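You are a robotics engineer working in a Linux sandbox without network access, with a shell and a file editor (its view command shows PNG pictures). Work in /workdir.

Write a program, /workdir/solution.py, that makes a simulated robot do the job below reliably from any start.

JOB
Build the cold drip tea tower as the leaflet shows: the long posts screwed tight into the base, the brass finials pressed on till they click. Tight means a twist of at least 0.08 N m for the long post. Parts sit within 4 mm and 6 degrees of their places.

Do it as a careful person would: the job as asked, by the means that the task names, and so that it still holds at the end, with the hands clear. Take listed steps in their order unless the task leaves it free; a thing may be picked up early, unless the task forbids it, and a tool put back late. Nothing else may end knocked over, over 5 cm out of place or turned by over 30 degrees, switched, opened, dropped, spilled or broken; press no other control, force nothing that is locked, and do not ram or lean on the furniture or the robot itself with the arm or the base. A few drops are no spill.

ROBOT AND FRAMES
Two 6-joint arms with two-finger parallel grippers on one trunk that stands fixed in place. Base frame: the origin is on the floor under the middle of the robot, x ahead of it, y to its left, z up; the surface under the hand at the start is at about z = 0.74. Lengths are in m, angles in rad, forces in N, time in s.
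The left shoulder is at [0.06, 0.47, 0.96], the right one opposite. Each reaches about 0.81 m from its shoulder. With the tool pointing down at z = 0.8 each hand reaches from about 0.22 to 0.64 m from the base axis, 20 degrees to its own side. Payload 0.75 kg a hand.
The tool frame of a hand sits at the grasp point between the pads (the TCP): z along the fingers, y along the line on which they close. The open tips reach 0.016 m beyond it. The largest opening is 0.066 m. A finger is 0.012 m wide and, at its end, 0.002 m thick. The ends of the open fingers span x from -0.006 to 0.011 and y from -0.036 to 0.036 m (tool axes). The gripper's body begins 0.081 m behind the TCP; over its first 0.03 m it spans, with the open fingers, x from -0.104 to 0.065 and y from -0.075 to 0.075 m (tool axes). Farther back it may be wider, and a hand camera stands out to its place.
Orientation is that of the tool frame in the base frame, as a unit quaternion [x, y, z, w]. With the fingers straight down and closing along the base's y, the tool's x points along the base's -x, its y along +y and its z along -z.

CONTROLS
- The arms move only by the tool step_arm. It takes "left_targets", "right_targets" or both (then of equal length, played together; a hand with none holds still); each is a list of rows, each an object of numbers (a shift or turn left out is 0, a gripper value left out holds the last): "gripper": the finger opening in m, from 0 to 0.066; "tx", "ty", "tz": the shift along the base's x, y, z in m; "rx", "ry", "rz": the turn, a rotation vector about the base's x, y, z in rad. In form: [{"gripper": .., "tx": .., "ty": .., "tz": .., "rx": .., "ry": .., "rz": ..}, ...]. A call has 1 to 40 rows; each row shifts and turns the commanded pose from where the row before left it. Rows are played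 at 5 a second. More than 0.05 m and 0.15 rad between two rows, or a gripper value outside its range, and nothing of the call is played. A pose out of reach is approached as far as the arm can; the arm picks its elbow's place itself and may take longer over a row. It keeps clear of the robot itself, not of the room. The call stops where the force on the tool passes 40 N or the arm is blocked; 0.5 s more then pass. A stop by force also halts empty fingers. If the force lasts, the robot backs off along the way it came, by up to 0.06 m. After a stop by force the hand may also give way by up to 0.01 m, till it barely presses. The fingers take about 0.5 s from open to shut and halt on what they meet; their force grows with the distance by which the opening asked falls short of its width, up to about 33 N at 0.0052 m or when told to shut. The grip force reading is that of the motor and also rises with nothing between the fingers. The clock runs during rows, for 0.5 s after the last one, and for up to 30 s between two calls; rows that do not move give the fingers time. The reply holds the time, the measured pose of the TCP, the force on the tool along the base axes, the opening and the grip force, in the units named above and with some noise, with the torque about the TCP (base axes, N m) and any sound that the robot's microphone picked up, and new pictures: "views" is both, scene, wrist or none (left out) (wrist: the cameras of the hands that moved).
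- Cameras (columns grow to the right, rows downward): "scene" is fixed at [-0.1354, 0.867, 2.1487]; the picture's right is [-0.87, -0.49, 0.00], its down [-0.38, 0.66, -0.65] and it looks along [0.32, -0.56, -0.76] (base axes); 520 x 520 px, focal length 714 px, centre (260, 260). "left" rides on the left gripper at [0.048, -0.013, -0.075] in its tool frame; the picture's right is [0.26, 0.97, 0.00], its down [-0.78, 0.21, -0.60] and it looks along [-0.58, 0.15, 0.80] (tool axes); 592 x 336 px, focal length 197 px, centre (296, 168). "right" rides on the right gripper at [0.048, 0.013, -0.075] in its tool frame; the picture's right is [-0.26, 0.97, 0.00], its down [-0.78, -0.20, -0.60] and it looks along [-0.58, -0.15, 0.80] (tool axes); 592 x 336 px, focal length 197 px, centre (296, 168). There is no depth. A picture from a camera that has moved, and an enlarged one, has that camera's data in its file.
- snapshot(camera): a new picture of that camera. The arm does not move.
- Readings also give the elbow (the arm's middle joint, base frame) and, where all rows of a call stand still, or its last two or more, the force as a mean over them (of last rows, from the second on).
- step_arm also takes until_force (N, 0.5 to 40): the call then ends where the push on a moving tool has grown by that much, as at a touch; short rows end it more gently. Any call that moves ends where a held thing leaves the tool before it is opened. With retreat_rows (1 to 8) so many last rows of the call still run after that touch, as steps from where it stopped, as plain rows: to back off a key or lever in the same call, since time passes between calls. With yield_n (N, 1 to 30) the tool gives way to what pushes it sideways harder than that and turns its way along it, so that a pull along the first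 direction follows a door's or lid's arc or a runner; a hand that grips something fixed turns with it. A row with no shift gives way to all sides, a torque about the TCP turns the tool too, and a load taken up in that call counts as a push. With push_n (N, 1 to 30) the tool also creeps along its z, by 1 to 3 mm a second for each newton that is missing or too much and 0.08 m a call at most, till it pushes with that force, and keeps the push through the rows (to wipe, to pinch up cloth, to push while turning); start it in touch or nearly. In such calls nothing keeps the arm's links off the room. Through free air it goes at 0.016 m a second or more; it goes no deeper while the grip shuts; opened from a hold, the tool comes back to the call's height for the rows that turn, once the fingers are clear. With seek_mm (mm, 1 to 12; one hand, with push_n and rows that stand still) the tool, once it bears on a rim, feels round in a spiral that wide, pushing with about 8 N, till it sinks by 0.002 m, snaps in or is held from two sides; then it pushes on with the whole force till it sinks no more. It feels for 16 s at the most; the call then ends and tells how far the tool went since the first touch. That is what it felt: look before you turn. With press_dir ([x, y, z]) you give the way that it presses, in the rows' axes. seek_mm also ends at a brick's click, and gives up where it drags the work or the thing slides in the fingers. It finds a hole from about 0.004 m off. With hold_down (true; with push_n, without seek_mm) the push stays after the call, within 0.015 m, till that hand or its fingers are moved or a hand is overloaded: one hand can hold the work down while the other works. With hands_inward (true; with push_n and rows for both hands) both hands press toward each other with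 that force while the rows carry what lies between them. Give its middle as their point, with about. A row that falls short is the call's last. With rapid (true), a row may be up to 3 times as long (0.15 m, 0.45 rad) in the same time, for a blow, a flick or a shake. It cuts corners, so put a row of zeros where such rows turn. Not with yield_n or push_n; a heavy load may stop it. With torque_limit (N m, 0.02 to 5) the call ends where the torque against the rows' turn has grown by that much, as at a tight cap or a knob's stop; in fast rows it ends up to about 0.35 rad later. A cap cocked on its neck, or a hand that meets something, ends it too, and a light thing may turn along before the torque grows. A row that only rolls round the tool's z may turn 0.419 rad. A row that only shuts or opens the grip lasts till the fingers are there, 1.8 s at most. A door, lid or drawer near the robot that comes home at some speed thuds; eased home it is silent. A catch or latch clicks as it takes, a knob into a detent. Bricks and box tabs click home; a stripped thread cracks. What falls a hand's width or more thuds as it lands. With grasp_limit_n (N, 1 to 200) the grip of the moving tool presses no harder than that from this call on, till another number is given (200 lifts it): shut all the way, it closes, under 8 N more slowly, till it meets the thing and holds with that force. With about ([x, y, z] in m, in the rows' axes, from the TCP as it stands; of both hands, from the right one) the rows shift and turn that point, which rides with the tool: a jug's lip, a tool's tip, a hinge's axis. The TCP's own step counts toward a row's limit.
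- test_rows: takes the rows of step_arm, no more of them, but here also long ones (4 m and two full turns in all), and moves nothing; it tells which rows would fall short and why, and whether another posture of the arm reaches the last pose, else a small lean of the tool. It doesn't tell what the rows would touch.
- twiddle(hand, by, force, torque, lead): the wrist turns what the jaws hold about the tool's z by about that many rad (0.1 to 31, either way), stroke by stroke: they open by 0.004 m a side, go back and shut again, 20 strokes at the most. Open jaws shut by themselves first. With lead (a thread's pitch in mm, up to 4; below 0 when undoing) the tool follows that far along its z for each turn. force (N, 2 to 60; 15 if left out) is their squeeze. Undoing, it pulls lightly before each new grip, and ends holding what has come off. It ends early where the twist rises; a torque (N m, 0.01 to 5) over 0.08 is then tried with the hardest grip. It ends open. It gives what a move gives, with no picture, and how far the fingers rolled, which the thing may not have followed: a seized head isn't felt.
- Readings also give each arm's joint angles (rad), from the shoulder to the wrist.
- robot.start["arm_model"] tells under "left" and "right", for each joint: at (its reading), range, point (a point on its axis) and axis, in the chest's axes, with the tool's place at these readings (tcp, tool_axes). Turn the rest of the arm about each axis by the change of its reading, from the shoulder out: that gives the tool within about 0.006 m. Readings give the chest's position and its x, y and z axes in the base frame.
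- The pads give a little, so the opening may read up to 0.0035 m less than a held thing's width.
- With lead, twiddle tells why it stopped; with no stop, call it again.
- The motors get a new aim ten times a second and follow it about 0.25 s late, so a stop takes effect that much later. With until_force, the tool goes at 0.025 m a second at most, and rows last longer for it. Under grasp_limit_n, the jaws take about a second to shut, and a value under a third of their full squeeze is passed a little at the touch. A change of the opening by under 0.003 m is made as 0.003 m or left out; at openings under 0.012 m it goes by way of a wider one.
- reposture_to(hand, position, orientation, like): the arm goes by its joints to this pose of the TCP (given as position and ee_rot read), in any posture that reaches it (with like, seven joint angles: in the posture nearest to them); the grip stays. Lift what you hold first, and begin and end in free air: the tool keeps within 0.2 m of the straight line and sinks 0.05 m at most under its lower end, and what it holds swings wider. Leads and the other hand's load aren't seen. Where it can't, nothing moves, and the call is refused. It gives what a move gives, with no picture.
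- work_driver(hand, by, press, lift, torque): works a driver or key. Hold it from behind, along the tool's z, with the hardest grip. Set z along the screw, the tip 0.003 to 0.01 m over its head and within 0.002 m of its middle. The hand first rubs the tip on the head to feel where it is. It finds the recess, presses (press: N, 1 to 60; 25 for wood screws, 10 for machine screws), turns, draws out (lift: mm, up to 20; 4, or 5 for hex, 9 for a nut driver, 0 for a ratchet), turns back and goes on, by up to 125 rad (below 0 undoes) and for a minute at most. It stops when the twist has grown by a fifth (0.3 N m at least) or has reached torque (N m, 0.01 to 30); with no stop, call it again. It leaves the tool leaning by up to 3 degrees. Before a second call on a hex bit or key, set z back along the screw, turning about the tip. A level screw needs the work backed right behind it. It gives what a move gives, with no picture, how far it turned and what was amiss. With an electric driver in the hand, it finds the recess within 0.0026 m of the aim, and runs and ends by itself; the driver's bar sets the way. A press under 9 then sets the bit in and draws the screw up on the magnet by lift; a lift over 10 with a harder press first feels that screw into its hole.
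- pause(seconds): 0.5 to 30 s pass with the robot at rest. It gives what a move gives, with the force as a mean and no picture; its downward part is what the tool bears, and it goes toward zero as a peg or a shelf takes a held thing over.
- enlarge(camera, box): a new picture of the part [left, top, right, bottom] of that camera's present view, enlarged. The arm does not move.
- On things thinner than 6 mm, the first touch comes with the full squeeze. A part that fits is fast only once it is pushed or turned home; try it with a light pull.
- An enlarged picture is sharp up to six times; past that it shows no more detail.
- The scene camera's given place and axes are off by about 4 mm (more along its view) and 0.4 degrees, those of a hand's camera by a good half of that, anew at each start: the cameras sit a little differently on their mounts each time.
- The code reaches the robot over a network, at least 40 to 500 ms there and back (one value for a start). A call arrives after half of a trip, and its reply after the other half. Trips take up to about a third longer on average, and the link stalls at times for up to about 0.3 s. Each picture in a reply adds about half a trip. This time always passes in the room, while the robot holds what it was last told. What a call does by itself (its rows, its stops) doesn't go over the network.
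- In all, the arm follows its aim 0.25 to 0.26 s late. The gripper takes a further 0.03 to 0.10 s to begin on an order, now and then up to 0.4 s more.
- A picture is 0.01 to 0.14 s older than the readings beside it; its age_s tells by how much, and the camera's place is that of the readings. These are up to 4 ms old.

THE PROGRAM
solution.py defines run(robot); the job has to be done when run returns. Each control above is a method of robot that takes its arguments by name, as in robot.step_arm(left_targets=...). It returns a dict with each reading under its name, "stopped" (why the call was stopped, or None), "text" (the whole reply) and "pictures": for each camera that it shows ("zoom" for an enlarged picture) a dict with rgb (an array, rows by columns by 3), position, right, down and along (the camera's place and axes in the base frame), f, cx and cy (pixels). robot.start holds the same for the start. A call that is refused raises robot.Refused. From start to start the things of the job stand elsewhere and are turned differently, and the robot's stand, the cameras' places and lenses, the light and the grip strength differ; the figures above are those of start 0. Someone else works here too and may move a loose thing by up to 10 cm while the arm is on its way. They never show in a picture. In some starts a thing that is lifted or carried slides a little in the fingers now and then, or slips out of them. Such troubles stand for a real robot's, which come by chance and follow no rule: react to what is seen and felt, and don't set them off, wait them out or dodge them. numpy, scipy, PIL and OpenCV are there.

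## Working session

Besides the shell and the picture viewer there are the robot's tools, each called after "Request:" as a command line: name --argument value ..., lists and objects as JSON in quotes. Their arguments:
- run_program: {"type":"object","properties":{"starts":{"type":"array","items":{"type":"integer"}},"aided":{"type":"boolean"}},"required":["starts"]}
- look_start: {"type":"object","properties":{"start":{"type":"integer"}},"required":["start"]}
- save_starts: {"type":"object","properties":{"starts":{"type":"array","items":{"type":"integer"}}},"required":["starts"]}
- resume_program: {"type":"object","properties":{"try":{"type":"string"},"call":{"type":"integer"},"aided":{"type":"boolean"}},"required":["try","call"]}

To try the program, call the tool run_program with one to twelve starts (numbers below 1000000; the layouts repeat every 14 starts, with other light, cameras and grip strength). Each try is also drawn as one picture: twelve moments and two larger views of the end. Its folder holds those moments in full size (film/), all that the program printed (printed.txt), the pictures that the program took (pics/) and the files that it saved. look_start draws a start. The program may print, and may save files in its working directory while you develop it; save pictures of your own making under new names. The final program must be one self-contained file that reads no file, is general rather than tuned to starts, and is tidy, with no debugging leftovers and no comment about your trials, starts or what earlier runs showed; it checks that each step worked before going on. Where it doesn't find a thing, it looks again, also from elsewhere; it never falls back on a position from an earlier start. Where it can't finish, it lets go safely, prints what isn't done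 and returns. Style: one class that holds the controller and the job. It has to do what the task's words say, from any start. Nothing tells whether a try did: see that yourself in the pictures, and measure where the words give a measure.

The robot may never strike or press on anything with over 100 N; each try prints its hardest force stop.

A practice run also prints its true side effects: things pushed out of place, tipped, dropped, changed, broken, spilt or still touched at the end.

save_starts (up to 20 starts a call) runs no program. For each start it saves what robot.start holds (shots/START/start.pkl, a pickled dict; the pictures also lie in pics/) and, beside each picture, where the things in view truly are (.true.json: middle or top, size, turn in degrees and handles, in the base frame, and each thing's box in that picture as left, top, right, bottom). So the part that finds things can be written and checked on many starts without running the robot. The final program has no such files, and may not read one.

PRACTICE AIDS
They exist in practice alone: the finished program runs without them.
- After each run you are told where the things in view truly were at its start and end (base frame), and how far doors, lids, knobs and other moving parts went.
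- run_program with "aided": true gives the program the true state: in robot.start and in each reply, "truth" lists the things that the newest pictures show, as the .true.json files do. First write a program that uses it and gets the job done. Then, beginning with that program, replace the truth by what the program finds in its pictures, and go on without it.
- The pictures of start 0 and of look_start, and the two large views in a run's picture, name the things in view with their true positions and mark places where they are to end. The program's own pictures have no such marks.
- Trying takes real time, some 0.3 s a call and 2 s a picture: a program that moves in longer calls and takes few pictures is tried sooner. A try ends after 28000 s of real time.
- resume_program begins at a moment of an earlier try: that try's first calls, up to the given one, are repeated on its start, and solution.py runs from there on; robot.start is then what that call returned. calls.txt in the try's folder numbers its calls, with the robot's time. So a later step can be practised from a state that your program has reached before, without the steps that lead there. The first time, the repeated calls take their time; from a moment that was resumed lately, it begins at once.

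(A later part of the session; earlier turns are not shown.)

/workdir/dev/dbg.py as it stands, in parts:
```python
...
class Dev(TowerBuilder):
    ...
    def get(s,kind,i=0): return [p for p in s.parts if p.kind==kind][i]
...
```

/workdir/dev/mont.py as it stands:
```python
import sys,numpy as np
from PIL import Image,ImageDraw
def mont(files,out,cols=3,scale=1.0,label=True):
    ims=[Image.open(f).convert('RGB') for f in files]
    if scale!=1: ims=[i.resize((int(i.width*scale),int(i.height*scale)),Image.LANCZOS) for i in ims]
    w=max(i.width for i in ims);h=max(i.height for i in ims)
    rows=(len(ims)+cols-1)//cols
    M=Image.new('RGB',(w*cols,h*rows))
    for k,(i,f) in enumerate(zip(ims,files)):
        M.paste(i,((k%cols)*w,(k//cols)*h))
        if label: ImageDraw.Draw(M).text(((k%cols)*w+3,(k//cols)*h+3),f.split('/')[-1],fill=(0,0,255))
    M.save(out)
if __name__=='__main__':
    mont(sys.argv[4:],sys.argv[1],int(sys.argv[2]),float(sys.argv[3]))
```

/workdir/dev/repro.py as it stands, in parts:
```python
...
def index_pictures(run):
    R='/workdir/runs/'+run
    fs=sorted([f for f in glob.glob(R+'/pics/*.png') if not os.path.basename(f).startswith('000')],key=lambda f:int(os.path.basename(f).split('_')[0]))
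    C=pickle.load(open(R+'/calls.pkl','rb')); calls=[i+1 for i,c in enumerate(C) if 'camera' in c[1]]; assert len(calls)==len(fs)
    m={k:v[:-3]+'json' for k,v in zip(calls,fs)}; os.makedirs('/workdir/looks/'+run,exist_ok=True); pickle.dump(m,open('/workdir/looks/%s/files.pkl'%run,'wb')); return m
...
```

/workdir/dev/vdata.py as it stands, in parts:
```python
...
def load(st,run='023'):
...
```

Request:
run_program --starts '[84,85,86,87,88,89,90,91,92,93]'

```text
start 84: the program ran to its end; ended at 1638 s after 926 calls; force stops 0; side effects: none; picture: runs/033_start84/film.png
truly, at the start (base frame, m): ring shelf middle [0.52, 0.215, 0.767], turned -90.0 degrees; ring shelf middle [0.34, 0.115, 0.767], turned -90.0 degrees; short post middle [0.47, -0.24, 0.802], turned -90.0 degrees; short post middle [0.47, -0.31, 0.802], turned -90.0 degrees; short post middle [0.47, -0.38, 0.802], turned -90.0 degrees; tea flask middle [0.469, -0.464, 0.795], turned -35.0 degrees; leaf glass middle [0.328, -0.265, 0.786], turned -173.0 degrees; water globe middle [0.35, -0.44, 0.817], turned -90.0 degrees; globe lid middle [0.595, 0.084, 0.765], turned 177.0 degrees; long post middle [0.565, -0.24, 0.836], turned 90.0 degrees; brass finial middle [0.473, 0.082, 0.763], turned -36.0 degrees; long post middle [0.565, -0.31, 0.836], turned 90.0 degrees; brass finial middle [0.406, 0.268, 0.763], turned -88.0 degrees; long post middle [0.565, -0.38, 0.836], turned 90.0 degrees; brass finial middle [0.287, -0.035, 0.763], turned 144.0 degrees; tower base middle [0.435, -0.09, 0.761], turned -90.0 degrees
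truly, at the end (base frame, m): ring shelf middle [0.432, -0.095, 0.993], turned -93.0 degrees; ring shelf middle [0.431, -0.094, 0.898], turned -94.0 degrees; short post middle [0.395, -0.15, 0.956], turned -73.0 degrees; short post middle [0.402, -0.036, 0.956], turned -96.0 degrees; short post middle [0.497, -0.099, 0.956], turned -114.0 degrees; tea flask middle [0.431, -0.095, 0.813], turned 11.0 degrees; leaf glass middle [0.431, -0.093, 0.909], turned 144.0 degrees; water globe middle [0.432, -0.096, 1.025], turned -123.0 degrees; globe lid middle [0.433, -0.095, 1.096], turned 144.0 degrees; long post middle [0.402, -0.036, 0.838], turned 124.0 degrees; brass finial middle [0.402, -0.036, 1.011], turned -19.0 degrees; long post middle [0.497, -0.099, 0.838], turned 90.0 degrees; brass finial middle [0.497, -0.099, 1.011], turned -32.0 degrees; long post middle [0.395, -0.15, 0.838], turned 126.0 degrees; brass finial middle [0.395, -0.15, 1.011], turned 112.0 degrees
The tower is built.

start 85: the program ran to its end; ended at 2193 s after 1041 calls; force stops 0; side effects: none; picture: runs/033_start85/film.png
truly, at the start (base frame, m): ring shelf middle [0.52, 0.315, 0.767], turned -90.0 degrees; ring shelf middle [0.34, 0.215, 0.767], turned -90.0 degrees; short post middle [0.47, -0.14, 0.802], turned -90.0 degrees; short post middle [0.47, -0.21, 0.802], turned -90.0 degrees; short post middle [0.47, -0.28, 0.802], turned -90.0 degrees; tea flask middle [0.32, -0.198, 0.795], turned 7.0 degrees; leaf glass middle [0.485, -0.367, 0.786], turned -18.0 degrees; water globe middle [0.35, -0.34, 0.817], turned -90.0 degrees; globe lid middle [0.298, 0.071, 0.765], turned 71.0 degrees; long post middle [0.565, -0.14, 0.836], turned 90.0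 degrees; brass finial middle [0.456, 0.199, 0.763], turned 82.0 degrees; long post middle [0.565, -0.21, 0.836], turned 90.0 degrees; brass finial middle [0.406, 0.335, 0.763], turned 83.0 degrees; long post middle [0.565, -0.28, 0.836], turned 90.0 degrees; brass finial middle [0.514, 0.15, 0.763], turned -148.0 degrees; tower base middle [0.435, 0.01, 0.761], turned -90.0 degrees
truly, at the end (base frame, m): ring shelf middle [0.433, 0.009, 0.898], turned -89.0 degrees; ring shelf middle [0.433, 0.008, 0.993], turned 30.0 degrees; short post middle [0.401, -0.049, 0.956], turned -80.0 degrees; short post middle [0.5, 0.01, 0.956], turned -53.0 degrees; tea flask middle [0.434, 0.009, 0.813], turned 78.0 degrees; water globe middle [0.433, 0.01, 1.025], turned -9.0 degrees; globe lid middle [0.434, 0.011, 1.096], turned 100.0 degrees; long post middle [0.4, -0.048, 0.838], turned 128.0 degrees; brass finial middle [0.5, 0.01, 1.011], turned 99.0 degrees; long post middle [0.4, 0.066, 0.838], turned 93.0 degrees; brass finial middle [0.401, -0.048, 1.011], turned -127.0 degrees
The tower is built.

start 86: the program ran to its end; ended at 1994 s after 1203 calls; force stops 0; side effects: none; picture: runs/033_start86/film.png
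truly, at the start (base frame, m): ring shelf middle [0.57, 0.315, 0.767], turned -90.0 degrees; ring shelf middle [0.39, 0.215, 0.767], turned -90.0 degrees; short post middle [0.52, -0.14, 0.802], turned -90.0 degrees; short post middle [0.52, -0.21, 0.802], turned -90.0 degrees; short post middle [0.52, -0.28, 0.802], turned -90.0 degrees; tea flask middle [0.358, -0.16, 0.795], turned -166.0 degrees; leaf glass middle [0.517, -0.36, 0.786], turned 86.0 degrees; water globe middle [0.344, -0.413, 0.803], turned -109.0 degrees; globe lid middle [0.625, -0.03, 0.765], turned -90.0 degrees; long post middle [0.615, -0.14, 0.836], turned 90.0 degrees; brass finial middle [0.35, 0.053, 0.763], turned 49.0 degrees; long post middle [0.615, -0.21, 0.836], turned 90.0 degrees; brass finial middle [0.666, 0.165, 0.763], turned 161.0 degrees; long post middle [0.615, -0.28, 0.836], turned 90.0 degrees; brass finial middle [0.51, 0.148, 0.763], turned -174.0 degrees; tower base middle [0.485, 0.01, 0.761], turned -90.0 degrees
truly, at the end (base frame, m): ring shelf middle [0.48, 0.007, 0.898], turned -93.0 degrees; ring shelf middle [0.479, 0.008, 0.993], turned -93.0 degrees; short post middle [0.443, -0.048, 0.956], turned -83.0 degrees; short post middle [0.449, 0.066, 0.956], turned -35.0 degrees; short post middle [0.546, 0.004, 0.956], turned -34.0 degrees; tea flask middle [0.48, 0.008, 0.813], turned -109.0 degrees; leaf glass middle [0.48, 0.008, 0.909], turned 82.0 degrees; water globe middle [0.48, 0.008, 1.025], turned -153.0 degrees; globe lid middle [0.479, 0.007, 1.096], turned 142.0 degrees; long post middle [0.546, 0.004, 0.838], turned 144.0 degrees; brass finial middle [0.443, -0.048, 1.011], turned 40.0 degrees; long post middle [0.444, -0.048, 0.838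], turned 108.0 degrees; brass finial middle [0.546, 0.004, 1.011], turned 158.0 degrees; long post middle [0.45, 0.066, 0.838], turned 95.0 degrees; brass finial middle [0.449, 0.066, 1.011], turned -176.0 degrees
Setback: the lid is not between the fingers.
The tower is built.

start 87: the program ran to its end; ended at 2049 s after 1185 calls; force stops 0; side effects: none; picture: runs/033_start87/film.png
truly, at the start (base frame, m): ring shelf middle [0.57, 0.315, 0.767], turned -90.0 degrees; ring shelf middle [0.39, 0.215, 0.767], turned -90.0 degrees; short post middle [0.52, -0.14, 0.802], turned -90.0 degrees; short post middle [0.52, -0.21, 0.802], turned -90.0 degrees; short post middle [0.52, -0.28, 0.802], turned -90.0 degrees; tea flask middle [0.335, -0.013, 0.795], turned -65.0 degrees; leaf glass middle [0.583, -0.387, 0.786], turned 34.0 degrees; water globe middle [0.423, -0.21, 0.813], turned -170.0 degrees; globe lid middle [0.625, -0.03, 0.765], turned -90.0 degrees; long post middle [0.615, -0.14, 0.836], turned 90.0 degrees; brass finial middle [0.443, 0.329, 0.763], turned 5.0 degrees; long post middle [0.615, -0.21, 0.836], turned 90.0 degrees; brass finial middle [0.549, 0.145, 0.763], turned 26.0 degrees; long post middle [0.615, -0.28, 0.836], turned 90.0 degrees; brass finial middle [0.369, 0.089, 0.763], turned -168.0 degrees; tower base middle [0.485, 0.01, 0.761], turned -90.0 degrees
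truly, at the end (base frame, m): ring shelf middle [0.485, 0.01, 0.898], turned -91.0 degrees; ring shelf middle [0.484, 0.009, 0.993], turned -91.0 degrees; short post middle [0.551, 0.009, 0.956], turned -111.0 degrees; tea flask middle [0.485, 0.01, 0.813], turned -24.0 degrees; water globe middle [0.483, 0.008, 1.025], turned 149.0 degrees; globe lid middle [0.483, 0.008, 1.096], turned -77.0 degrees; brass finial middle [0.452, 0.067, 1.011], turned 43.0 degrees; long post middle [0.452, 0.068, 0.838], turned 104.0 degrees; brass finial middle [0.551, 0.009, 1.011], turned 49.0 degrees; long post middle [0.55, 0.009, 0.838], turned 95.0 degrees
The tower is built.

start 88: the program ran to its end; ended at 2181 s after 1044 calls; force stops 0; side effects: none; picture: runs/033_start88/film.png
truly, at the start (base frame, m): ring shelf middle [0.57, 0.215, 0.767], turned -90.0 degrees; ring shelf middle [0.39, 0.115, 0.767], turned -90.0 degrees; short post middle [0.52, -0.24, 0.802], turned -90.0 degrees; short post middle [0.52, -0.31, 0.802], turned -90.0 degrees; short post middle [0.52, -0.38, 0.802], turned -90.0 degrees; tea flask middle [0.335, -0.141, 0.795], turned 163.0 degrees; leaf glass middle [0.44, -0.354, 0.786], turned 24.0 degrees; water globe middle [0.328, -0.466, 0.813], turned 81.0 degrees; globe lid middle [0.538, 0.078, 0.765], turned -56.0 degrees; long post middle [0.615, -0.24, 0.836], turned 90.0 degrees; brass finial middle [0.656, 0.104, 0.763], turned -57.0 degrees; long post middle [0.615, -0.31, 0.836], turned 90.0 degrees; brass finial middle [0.359, -0.019, 0.763], turned 45.0 degrees; long post middle [0.615, -0.38, 0.836], turned 90.0 degrees; brass finial middle [0.656, -0.34, 0.763], turned 95.0 degrees; tower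 base middle [0.485, -0.09, 0.761], turned -90.0 degrees
truly, at the end (base frame, m): ring shelf middle [0.481, -0.093, 0.993], turned -94.0 degrees; ring shelf middle [0.481, -0.093, 0.898], turned -94.0 degrees; short post middle [0.444, -0.147, 0.956], turned -58.0 degrees; short post middle [0.452, -0.034, 0.956], turned -84.0 degrees; short post middle [0.546, -0.098, 0.956], turned -93.0 degrees; tea flask middle [0.482, -0.093, 0.813], turned -141.0 degrees; leaf glass middle [0.482, -0.094, 0.909], turned 90.0 degrees; water globe middle [0.481, -0.094, 1.025], turned 57.0 degrees; globe lid middle [0.481, -0.092, 1.096], turned -40.0 degrees; long post middle [0.452, -0.034, 0.838], turned 124.0 degrees; brass finial middle [0.452, -0.034, 1.011], turned -80.0 degrees; long post middle [0.547, -0.098, 0.838], turned 102.0 degrees; brass finial middle [0.546, -0.098, 1.011], turned 59.0 degrees; long post middle [0.443, -0.148, 0.838], turned 141.0 degrees; brass finial middle [0.444, -0.148, 1.011], turned 122.0 degrees
Setback: the right arm was stopped in row 5 (right hand): the held thing left the tool; the commanded pose is now the measured one.
The tower is built.

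start 89: the program ran to its end; ended at 3567 s after 1423 calls; force stops 0; side effects: none; picture: runs/033_start89/film.png
truly, at the start (base frame, m): ring shelf middle [0.57, 0.365, 0.767], turned -90.0 degrees; ring shelf middle [0.39, 0.265, 0.767], turned -90.0 degrees; short post middle [0.52, -0.09, 0.802], turned -90.0 degrees; short post middle [0.52, -0.16, 0.802], turned -90.0 degrees; short post middle [0.52, -0.23, 0.802], turned -90.0 degrees; tea flask middle [0.33, 0.047, 0.795], turned -110.0 degrees; leaf glass middle [0.514, -0.321, 0.786], turned -82.0 degrees; water globe middle [0.379, -0.169, 0.813], turned -97.0 degrees; globe lid middle [0.35, -0.067, 0.765], turned -142.0 degrees; long post middle [0.615, -0.09, 0.836], turned 90.0 degrees; brass finial middle [0.664, 0.212, 0.763], turned 111.0 degrees; long post middle [0.615, -0.16, 0.836], turned 90.0 degrees; brass finial middle [0.502, 0.23, 0.763], turned 72.0 degrees; long post middle [0.615, -0.23, 0.836], turned 90.0 degrees; brass finial middle [0.574, 0.247, 0.763], turned -56.0 degrees; tower base middle [0.485, 0.06, 0.761], turned -90.0 degrees
truly, at the end (base frame, m): ring shelf middle [0.486, 0.064, 0.898], turned -88.0 degrees; ring shelf middle [0.487, 0.064, 0.993], turned -88.0 degrees; short post middle [0.455, 0.006, 0.956], turned -81.0 degrees; short post middle [0.451, 0.12, 0.956], turned -100.0 degrees; tea flask middle [0.486, 0.064, 0.813], turned -139.0 degrees; leaf glass middle [0.487, 0.064, 0.909], turned -90.0 degrees; water globe middle [0.46, -0.203, 0.793], turned -96.0 degrees; long post middle [0.451, 0.121, 0.838], turned 153.0 degrees; brass finial middle [0.455, 0.006, 1.011], turned 85.0 degrees; long post middle [0.455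, 0.006, 0.838], turned 119.0 degrees; brass finial middle [0.553, 0.066, 1.011], turned 92.0 degrees; long post middle [0.552, 0.067, 0.838], turned 92.0 degrees; brass finial middle [0.451, 0.12, 1.011], turned -72.0 degrees
Setback: the long post can't be aimed at its place.
Setback: the globe is not where it was.
Setback: the globe is not where it was.
Setback: no globe is to be found.
Setback: the globe is not where it was.
Setback: no way is found to bring the globe to its place.
Not done: globe, lid.

start 90: the program ran to its end; ended at 1864 s after 1120 calls; force stops 0; side effects: none; picture: runs/033_start90/film.png
truly, at the start (base frame, m): ring shelf middle [0.52, 0.315, 0.767], turned -90.0 degrees; ring shelf middle [0.34, 0.215, 0.767], turned -90.0 degrees; short post middle [0.47, -0.14, 0.802], turned -90.0 degrees; short post middle [0.47, -0.21, 0.802], turned -90.0 degrees; short post middle [0.47, -0.28, 0.802], turned -90.0 degrees; tea flask middle [0.298, -0.155, 0.795], turned -57.0 degrees; leaf glass middle [0.479, -0.359, 0.786], turned 92.0 degrees; water globe middle [0.285, -0.414, 0.803], turned 63.0 degrees; globe lid middle [0.513, 0.175, 0.765], turned 132.0 degrees; long post middle [0.565, -0.14, 0.836], turned 90.0 degrees; brass finial middle [0.585, 0.163, 0.763], turned 53.0 degrees; long post middle [0.565, -0.21, 0.836], turned 90.0 degrees; brass finial middle [0.58, 0.115, 0.763], turned 90.0 degrees; long post middle [0.565, -0.28, 0.836], turned 90.0 degrees; brass finial middle [0.58, 0.055, 0.763], turned 90.0 degrees; wiper cage middle [0.47, -0.8, 0.775], turned -90.0 degrees
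truly, at the end (base frame, m): ring shelf middle [0.433, 0.009, 0.898], turned -89.0 degrees; ring shelf middle [0.433, 0.008, 0.993], turned 31.0 degrees; short post middle [0.4, 0.065, 0.956], turned -87.0 degrees; short post middle [0.499, 0.009, 0.956], turned -108.0 degrees; tea flask middle [0.433, 0.008, 0.813], turned -97.0 degrees; leaf glass middle [0.434, 0.01, 0.909], turned 93.0 degrees; water globe middle [0.432, 0.008, 1.025], turned -176.0 degrees; globe lid middle [0.432, 0.009, 1.096], turned 131.0 degrees; long post middle [0.399, 0.066, 0.838], turned 94.0 degrees; brass finial middle [0.4, 0.065, 1.011], turned 71.0 degrees; long post middle [0.499, 0.01, 0.838], turned 99.0 degrees; brass finial middle [0.499, 0.009, 1.011], turned 101.0 degrees
Setback: the flask is not where it was.
Setback: the lid does not sit in its place.
The tower is built.

start 91: the program ran to its end; ended at 2161 s after 1276 calls; force stops 0; side effects: none; picture: runs/033_start91/film.png
truly, at the start (base frame, m): ring shelf middle [0.57, 0.365, 0.767], turned -90.0 degrees; ring shelf middle [0.39, 0.265, 0.767], turned -90.0 degrees; short post middle [0.52, -0.09, 0.802], turned -90.0 degrees; short post middle [0.52, -0.16, 0.802], turned -90.0 degrees; short post middle [0.52, -0.23, 0.802], turned -90.0 degrees; tea flask middle [0.38, -0.09, 0.795], turned -90.0 degrees; leaf glass middle [0.311, 0.079, 0.786], turned 178.0 degrees; water globe middle [0.452, -0.357, 0.803], turned -178.0 degrees; globe lid middle [0.625, 0.02, 0.765], turned -90.0 degrees; long post middle [0.615, -0.09, 0.836], turned 90.0 degrees; brass finial middle [0.554, 0.22, 0.763], turned -157.0 degrees; long post middle [0.615, -0.16, 0.836], turned 90.0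 degrees; brass finial middle [0.63, 0.165, 0.763], turned 90.0 degrees; long post middle [0.615, -0.23, 0.836], turned 90.0 degrees; brass finial middle [0.606, 0.253, 0.763], turned -97.0 degrees; wiper cage middle [0.52, -0.75, 0.775], turned -90.0 degrees
truly, at the end (base frame, m): ring shelf middle [0.483, 0.062, 0.898], turned -86.0 degrees; ring shelf middle [0.482, 0.063, 0.993], turned -86.0 degrees; short post middle [0.453, 0.003, 0.956], turned -47.0 degrees; tea flask middle [0.482, 0.062, 0.813], turned -76.0 degrees; leaf glass middle [0.484, 0.061, 0.909], turned 141.0 degrees; water globe middle [0.482, 0.064, 1.025], turned -64.0 degrees; globe lid middle [0.481, 0.064, 1.096], turned -114.0 degrees; long post middle [0.548, 0.067, 0.838], turned 153.0 degrees; brass finial middle [0.549, 0.066, 1.011], turned -142.0 degrees; long post middle [0.453, 0.003, 0.838], turned 120.0 degrees; brass finial middle [0.453, 0.003, 1.011], turned 74.0 degrees; long post middle [0.446, 0.118, 0.838], turned 94.0 degrees; brass finial middle [0.446, 0.117, 1.011], turned -122.0 degrees
Setback: the lid is not where it was.
The tower is built.

start 92: the program ran to its end; ended at 1761 s after 1094 calls; force stops 0; side effects: none; picture: runs/033_start92/film.png
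truly, at the start (base frame, m): ring shelf middle [0.57, 0.365, 0.767], turned -90.0 degrees; ring shelf middle [0.39, 0.265, 0.767], turned -90.0 degrees; short post middle [0.52, -0.09, 0.802], turned -90.0 degrees; short post middle [0.52, -0.16, 0.802], turned -90.0 degrees; short post middle [0.52, -0.23, 0.802], turned -90.0 degrees; tea flask middle [0.336, 0.004, 0.795], turned -177.0 degrees; leaf glass middle [0.529, -0.316, 0.786], turned -101.0 degrees; water globe middle [0.432, -0.198, 0.813], turned -91.0 degrees; globe lid middle [0.625, 0.02, 0.765], turned -90.0 degrees; long post middle [0.615, -0.09, 0.836], turned 90.0 degrees; brass finial middle [0.511, 0.219, 0.763], turned -163.0 degrees; long post middle [0.615, -0.16, 0.836], turned 90.0 degrees; brass finial middle [0.601, 0.203, 0.763], turned -120.0 degrees; long post middle [0.615, -0.23, 0.836], turned 90.0 degrees; brass finial middle [0.569, 0.256, 0.763], turned 7.0 degrees; tower base middle [0.485, 0.06, 0.761], turned -90.0 degrees
truly, at the end (base frame, m): ring shelf middle [0.489, 0.061, 0.898], turned -90.0 degrees; ring shelf middle [0.49, 0.06, 0.993], turned 31.0 degrees; short post middle [0.457, 0.003, 0.956], turned -78.0 degrees; short post middle [0.456, 0.117, 0.956], turned -130.0 degrees; short post middle [0.556, 0.061, 0.956], turned -112.0 degrees; tea flask middle [0.49, 0.061, 0.813], turned 173.0 degrees; leaf glass middle [0.49, 0.061, 0.909], turned -132.0 degrees; water globe middle [0.491, 0.059, 1.025], turned -31.0 degrees; globe lid middle [0.491, 0.059, 1.096], turned -110.0 degrees; long post middle [0.556, 0.061, 0.838], turned 147.0 degrees; brass finial middle [0.457, 0.003, 1.011], turned -141.0 degrees; long post middle [0.457, 0.003, 0.838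], turned 118.0 degrees; brass finial middle [0.556, 0.061, 1.011], turned -120.0 degrees; long post middle [0.456, 0.118, 0.838], turned 97.0 degrees; brass finial middle [0.456, 0.117, 1.011], turned -13.0 degrees
Setback: the glass is not where it was.
The tower is built.

start 93: the program ran to its end; ended at 1982 s after 1060 calls; force stops 0; side effects: none; picture: runs/033_start93/film.png
truly, at the start (base frame, m): ring shelf middle [0.57, 0.365, 0.767], turned -90.0 degrees; ring shelf middle [0.39, 0.265, 0.767], turned -90.0 degrees; short post middle [0.52, -0.09, 0.802], turned -90.0 degrees; short post middle [0.52, -0.16, 0.802], turned -90.0 degrees; short post middle [0.52, -0.23, 0.802], turned -90.0 degrees; tea flask middle [0.32, -0.16, 0.795], turned 176.0 degrees; leaf glass middle [0.595, -0.328, 0.786], turned -42.0 degrees; water globe middle [0.45, -0.341, 0.813], turned -163.0 degrees; globe lid middle [0.321, 0.043, 0.765], turned -4.0 degrees; long post middle [0.615, -0.09, 0.836], turned 90.0 degrees; brass finial middle [0.701, 0.208, 0.751], turned -125.0 degrees; long post middle [0.615, -0.16, 0.836], turned 90.0 degrees; brass finial middle [0.454, 0.423, 0.763], turned 55.0 degrees; long post middle [0.615, -0.23, 0.836], turned 90.0 degrees; brass finial middle [0.63, 0.105, 0.763], turned 90.0 degrees; tower base middle [0.485, 0.06, 0.761], turned -90.0 degrees
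truly, at the end (base frame, m): ring shelf middle [0.481, 0.063, 0.898], turned -88.0 degrees; ring shelf middle [0.481, 0.063, 0.993], turned -88.0 degrees; short post middle [0.449, 0.004, 0.956], turned -58.0 degrees; short post middle [0.445, 0.119, 0.956], turned -31.0 degrees; tea flask middle [0.48, 0.063, 0.813], turned -151.0 degrees; leaf glass middle [0.482, 0.062, 0.909], turned -40.0 degrees; water globe middle [0.48, 0.063, 1.025], turned -72.0 degrees; globe lid middle [0.48, 0.063, 1.096], turned 9.0 degrees; long post middle [0.449, 0.005, 0.838], turned 106.0 degrees; brass finial middle [0.449, 0.004, 1.011], turned -63.0 degrees; long post middle [0.446, 0.119, 0.838], turned 89.0 degrees; brass finial middle [0.445, 0.119, 1.011], turned -46.0 degrees; long post middle [0.546, 0.065, 0.838], turned 92.0 degrees; brass finial middle [0.547, 0.066, 1.011], turned 93.0 degrees
Setback: the left arm finds no free way.
Setback: the left arm finds no free way.
The tower is built.
```

```bash
cd /workdir; for s in 84 85 86 87 88 89 90 91 92 93; do echo == $s; grep "^!\|found\|LOST\|retrace" runs/033_start$s/log.txt 2>/dev/null | grep -v refused | cut -c1-170 | head -30; done; grep -c refused runs/033_start*/log.txt
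```

```text
== 84
!  search 63 t138 ['glass', 'globe', 'flask', 'lid', 'finial', 'finial', 'finial']
   retrace [('shelf', 71, np.float64(0.48)), ('shelf', 34, np.float64(0.85)), ('short post', 13, np.float64(0.69)), ('short post', 0, 0.0), ('short post', 50, np.float64(
   retrace [('shelf', 71, np.float64(0.48)), ('shelf', 34, np.float64(0.85)), ('short post', 13, np.float64(0.69)), ('short post', 0, 0.0), ('short post', 50, np.float64(
== 85
!  search 63 t160 ['glass', 'globe', 'flask', 'lid', 'finial', 'finial', 'finial']
!  search 74 t204 ['long post']
   found long post (array([ 563.9, -139.7,  835.7]), array([   0.,    0., 1000.])) 81 t228
== 86
!  search 63 t140 ['glass', 'globe', 'flask', 'lid', 'finial', 'finial', 'finial']
!! SETBACK 78 t200 long post the lid is not between the fingers
!  search 94 t226 ['lid']
   found lid (array([635. , -28.8, 765.4]), array([   0.,    0., 1000.])) 107 t261
== 87
!  search 63 t144 ['glass', 'globe', 'flask', 'lid', 'finial', 'finial', 'finial']
!  search 74 t188 ['short post']
   found short post (array([ 522.3, -139.4,  802.9]), array([   0.,    0., 1000.])) 81 t208
   retrace [('base', 20, np.float64(0.95)), ('long post', 40, np.float64(1.0)), ('long post', 120, np.float64(0.68)), ('long post', 72, np.float64(0.9))] [  1.5   4.  -22
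!  search 996 t1765 ['finial']
   found finial (array([444.4, 330.9, 762. ]), array([   0.,    0., 1000.])) 1007 t1785
!  does not sit 1140
== 88
!  search 64 t148 ['glass', 'globe', 'flask', 'lid', 'finial', 'finial', 'finial']
!! SETBACK 747 t1635 short post the right arm was stopped in row 5 (right hand): the held thing left the tool; the commanded pose is now the measured one
!  search 763 t1662 ['short post']
   found short post (array([ 519.4, -247.4,  804.3]), array([  78.7, -176.8,  981.1])) 779 t1730
== 89
!  search 63 t164 ['glass', 'globe', 'flask', 'lid', 'finial', 'finial', 'finial']
   retrace [('base', 151, np.float64(0.75)), ('long post', 160, np.float64(0.88))] [  0.    3.  -45.5]
   retrace [('base', 151, np.float64(0.75)), ('long post', 160, np.float64(0.88))] [  1.    1.5 -22.7]
   retrace [('base', 151, np.float64(0.75)), ('long post', 160, np.float64(0.88))] [  1.    1.5 -22.7]
!! SETBACK 317 t711 long post the long post can't be aimed at its place
   retrace [('base', 151, np.float64(0.75)), ('long post', 160, np.float64(0.88))] [0. 0. 0.]
   retrace [('base', 151, np.float64(0.75)), ('long post', 160, np.float64(0.88))] [ 4.   0.  22.7]
!! SETBACK 1019 t2151 globe the globe is not where it was
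!  search 1034 t2183 ['globe']
   found globe (array([589.8, 236.3, 812.9]), array([   0.,    0., 1000.])) 1076 t2328
!! SETBACK 1080 t2342 globe the globe is not where it was
!  search 1093 t2366 ['globe']
   LOST globe (array([589.8, 236.3, 812.9]), array([   0.,    0., 1000.])) 1223 t2852
!! SETBACK 1223 t2852 globe no globe is to be found
!  search 1236 t2881 ['globe']
   found globe (array([ 303.1, -151.5,  814.9]), array([-33.2, -65.4, 997.3])) 1280 t3043
!! SETBACK 1284 t3056 globe the globe is not where it was
!  search 1298 t3088 ['globe']
   found globe (array([ 742.1, -132.4,  787.1]), array([217.8, 974.5, -53.8])) 1417 t3537
!! SETBACK 1417 t3537 globe no way is found to bring the globe to its place
== 90
!  search 63 t134 ['glass', 'globe', 'flask', 'lid', 'finial', 'finial', 'finial']
!  search 583 t1100 ['glass']
   found glass (array([ 477. , -360.3,  786.8]), array([   0.,    0., 1000.])) 586 t1107
!! SETBACK 590 t1115 flask the flask is not where it was
!  search 601 t1128 ['flask']
   found flask (array([ 312. , -229.5,  794.9]), array([   0.,    0., 1000.])) 608 t1150
!  search 652 t1220 ['glass']
   found glass (array([ 477. , -360.8,  786.5]), array([   0.,    0., 1000.])) 655 t1227
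!  does not sit 1060
!  does not sit 1065
!! SETBACK 1065 t1787 lid the lid does not sit in its place
== 91
!  search 63 t144 ['glass', 'globe', 'flask', 'lid', 'finial', 'finial', 'finial']
!! SETBACK 68 t193 long post the lid is not where it was
!  search 82 t215 ['lid']
   found lid (array([624.2,  74.2, 765.6]), array([   0.,    0., 1000.])) 98 t254
== 92
!  search 63 t136 ['glass', 'globe', 'flask', 'lid', 'finial', 'finial', 'finial']
!! SETBACK 684 t1206 glass the glass is not where it was
!  search 700 t1231 ['glass']
   found glass (array([ 579. , -285.6,  786.1]), array([   0.,    0., 1000.])) 703 t1238
== 93
!  search 63 t138 ['long post', 'glass', 'globe', 'flask', 'lid', 'finial', 'finial', 'finial']
!  search 89 t250 ['flask']
   found flask (array([ 322.4, -161.5,  794.3]), array([   0.,    0., 1000.])) 96 t270
!! SETBACK 924 t1732 finial the left arm finds no free way
!! SETBACK 927 t1749 finial the left arm finds no free way
runs/033_start84/log.txt:0
runs/033_start85/log.txt:0
runs/033_start86/log.txt:13
runs/033_start87/log.txt:0
runs/033_start88/log.txt:0
runs/033_start89/log.txt:0
runs/033_start90/log.txt:0
runs/033_start91/log.txt:0
runs/033_start92/log.txt:0
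runs/033_start93/log.txt:0
```

View /workdir/runs/033_start89/film.png

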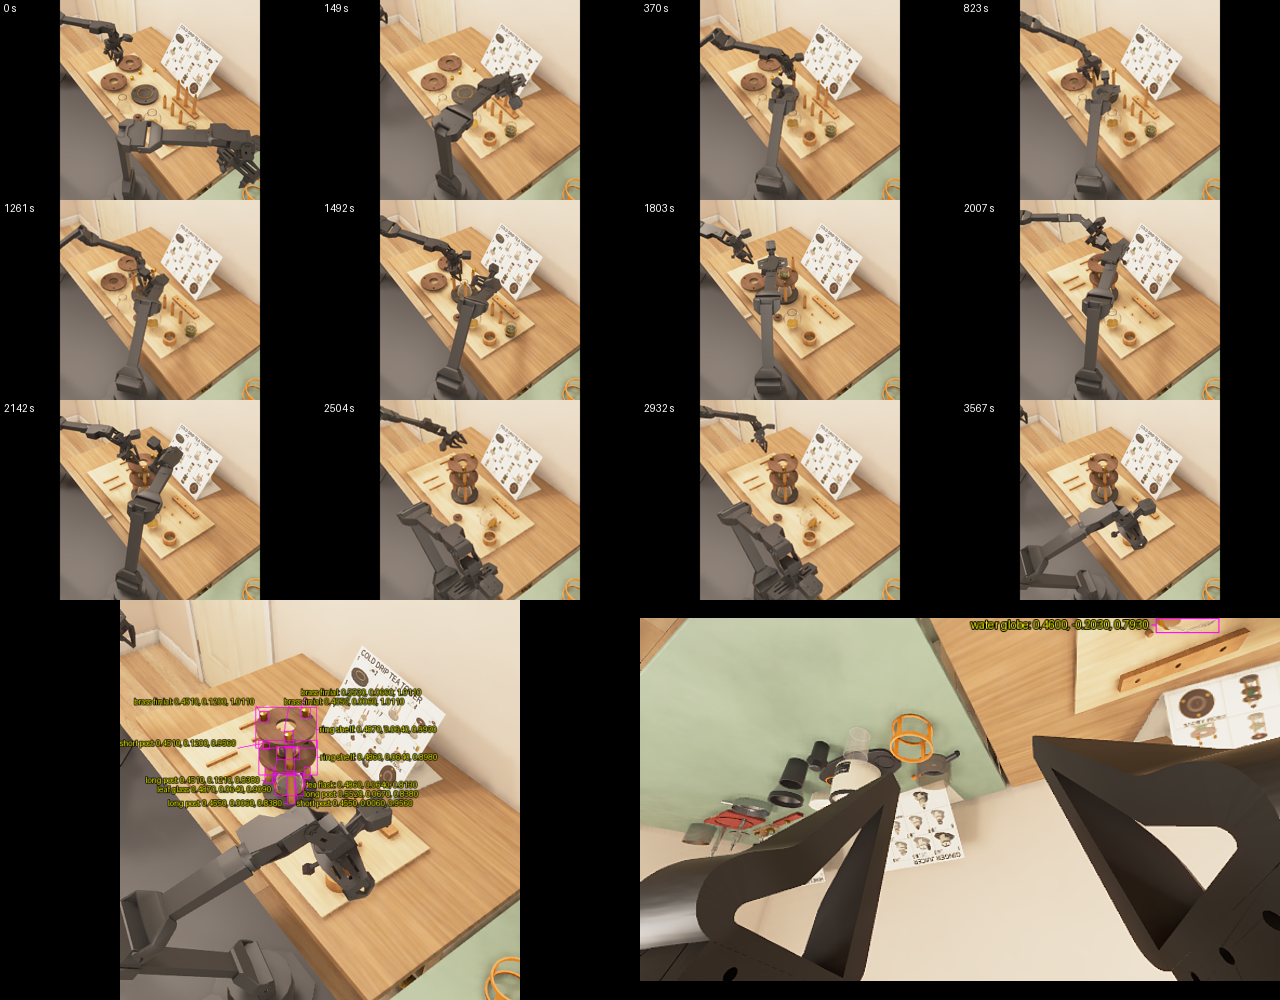

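```bash
cd /workdir; python3 - <<'E'
exec(open('/workdir/dev/repro.py').read())
import glob
for r in sorted(glob.glob('/workdir/runs/033_start*')): index_pictures(r.split('/')[-1])
m=pickle.load(open('/workdir/looks/033_start89/files.pkl','rb'))
C=pickle.load(open('/workdir/runs/033_start89/calls.pkl','rb'))
for k in sorted(m):
    if 1005<k<1082: print(k,C[k-1][1].get('camera'),'zoom' if 'box' in C[k-1][1] else 'whole',m[k].split('/')[-1])
E
grep -n "globe" runs/033_start89/log.txt | head -20
```

```text
1011 left zoom 1063_zoom.json
1012 right zoom 1064_zoom.json
1013 scene whole 1065_scene.json
1014 scene whole 1066_scene.json
1015 scene zoom 1067_zoom.json
1019 left zoom 1071_zoom.json
1022 scene zoom 1074_zoom.json
1031 scene zoom 1083_zoom.json
1032 scene zoom 1084_zoom.json
1033 scene zoom 1085_zoom.json
1034 scene zoom 1086_zoom.json
1037 right whole 1089_right.json
1041 left whole 1093_left.json
1042 right whole 1094_right.json
1043 left whole 1095_left.json
1044 scene zoom 1096_zoom.json
1045 right zoom 1097_zoom.json
1048 right zoom 1100_zoom.json
1051 right zoom 1104_zoom.json
1052 scene zoom 1105_zoom.json
1055 right zoom 1108_zoom.json
1056 right zoom 1109_zoom.json
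1057 right zoom 1110_zoom.json
1058 scene zoom 1111_zoom.json
1061 right zoom 1114_zoom.json
1064 right zoom 1117_zoom.json
1067 right zoom 1120_zoom.json
1070 right whole 1123_right.json
1073 left whole 1126_left.json
1076 right whole 1129_right.json
1080 left zoom 1133_zoom.json
1:!  search 63 t164 ['glass', 'globe', 'flask', 'lid', 'finial', 'finial', 'finial']
12:   globe [ 379.1 -169.7  812.9] lean 0 0 0.00
334:== plan globe : globe [ 379.1 -169.7  749.9] left cost 2.1 tilt 0.72>0.72 cpu 0.6 t2139 final
335:   1019 t2151 globe 90 0.16 [ -3.4 -10.6   1.   -0.6  -0.4  -0. ] F [-0.4 -0.6  0.1] w66.0
336:!! SETBACK 1019 t2151 globe the globe is not where it was
337:!  search 1034 t2183 ['globe']
338:   found globe (array([589.8, 236.3, 812.9]), array([   0.,    0., 1000.])) 1076 t2328
339:== plan globe : globe [589.8 236.3 749.9] left cost 1.9 tilt 0.72>0.72 cpu 0.3 t2328 final
340:   1080 t2342 globe 92 0.16 [ 11.6 -10.2   0.7  -1.5   1.1  -0.2] F [1.  1.4 0.6] w66.0
341:!! SETBACK 1080 t2342 globe the globe is not where it was
342:!  search 1093 t2366 ['globe']
343:   LOST globe (array([589.8, 236.3, 812.9]), array([   0.,    0., 1000.])) 1223 t2852
344:!! SETBACK 1223 t2852 globe no globe is to be found
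345:!  search 1236 t2881 ['globe']
346:   found globe (array([ 303.1, -151.5,  814.9]), array([-33.2, -65.4, 997.3])) 1280 t3043
347:== plan globe : globe [ 305.2 -147.4  752.1] left cost 2.1 tilt 0.65>0.72 cpu 0.7 t3043 final
348:   1284 t3056 globe 90 0.14 [  9.7 -11.4   3.3 -27.3  11.9   0.2] F [0.6 0.6 0.7] w66.0
349:!! SETBACK 1284 t3056 globe the globe is not where it was
350:!  search 1298 t3088 ['globe']
351:   found globe (array([ 742.1, -132.4,  787.1]), array([217.8, 974.5, -53.8])) 1417 t3537
```

```bash
cd /workdir/runs/033_start89/pics; python3 /workdir/dev/mont.py /tmp/m.png 3 1 1071_zoom.png 1086_zoom.png 1089_right.png 1093_left.png 1094_right.png 1095_left.png 1097_zoom.png 1100_zoom.png 1104_zoom.png 1108_zoom.png 1114_zoom.png 1117_zoom.png; python3 -c "
from PIL import Image; print(Image.open('/tmp/m.png').size)"
```

```text
(1776, 2080)
```

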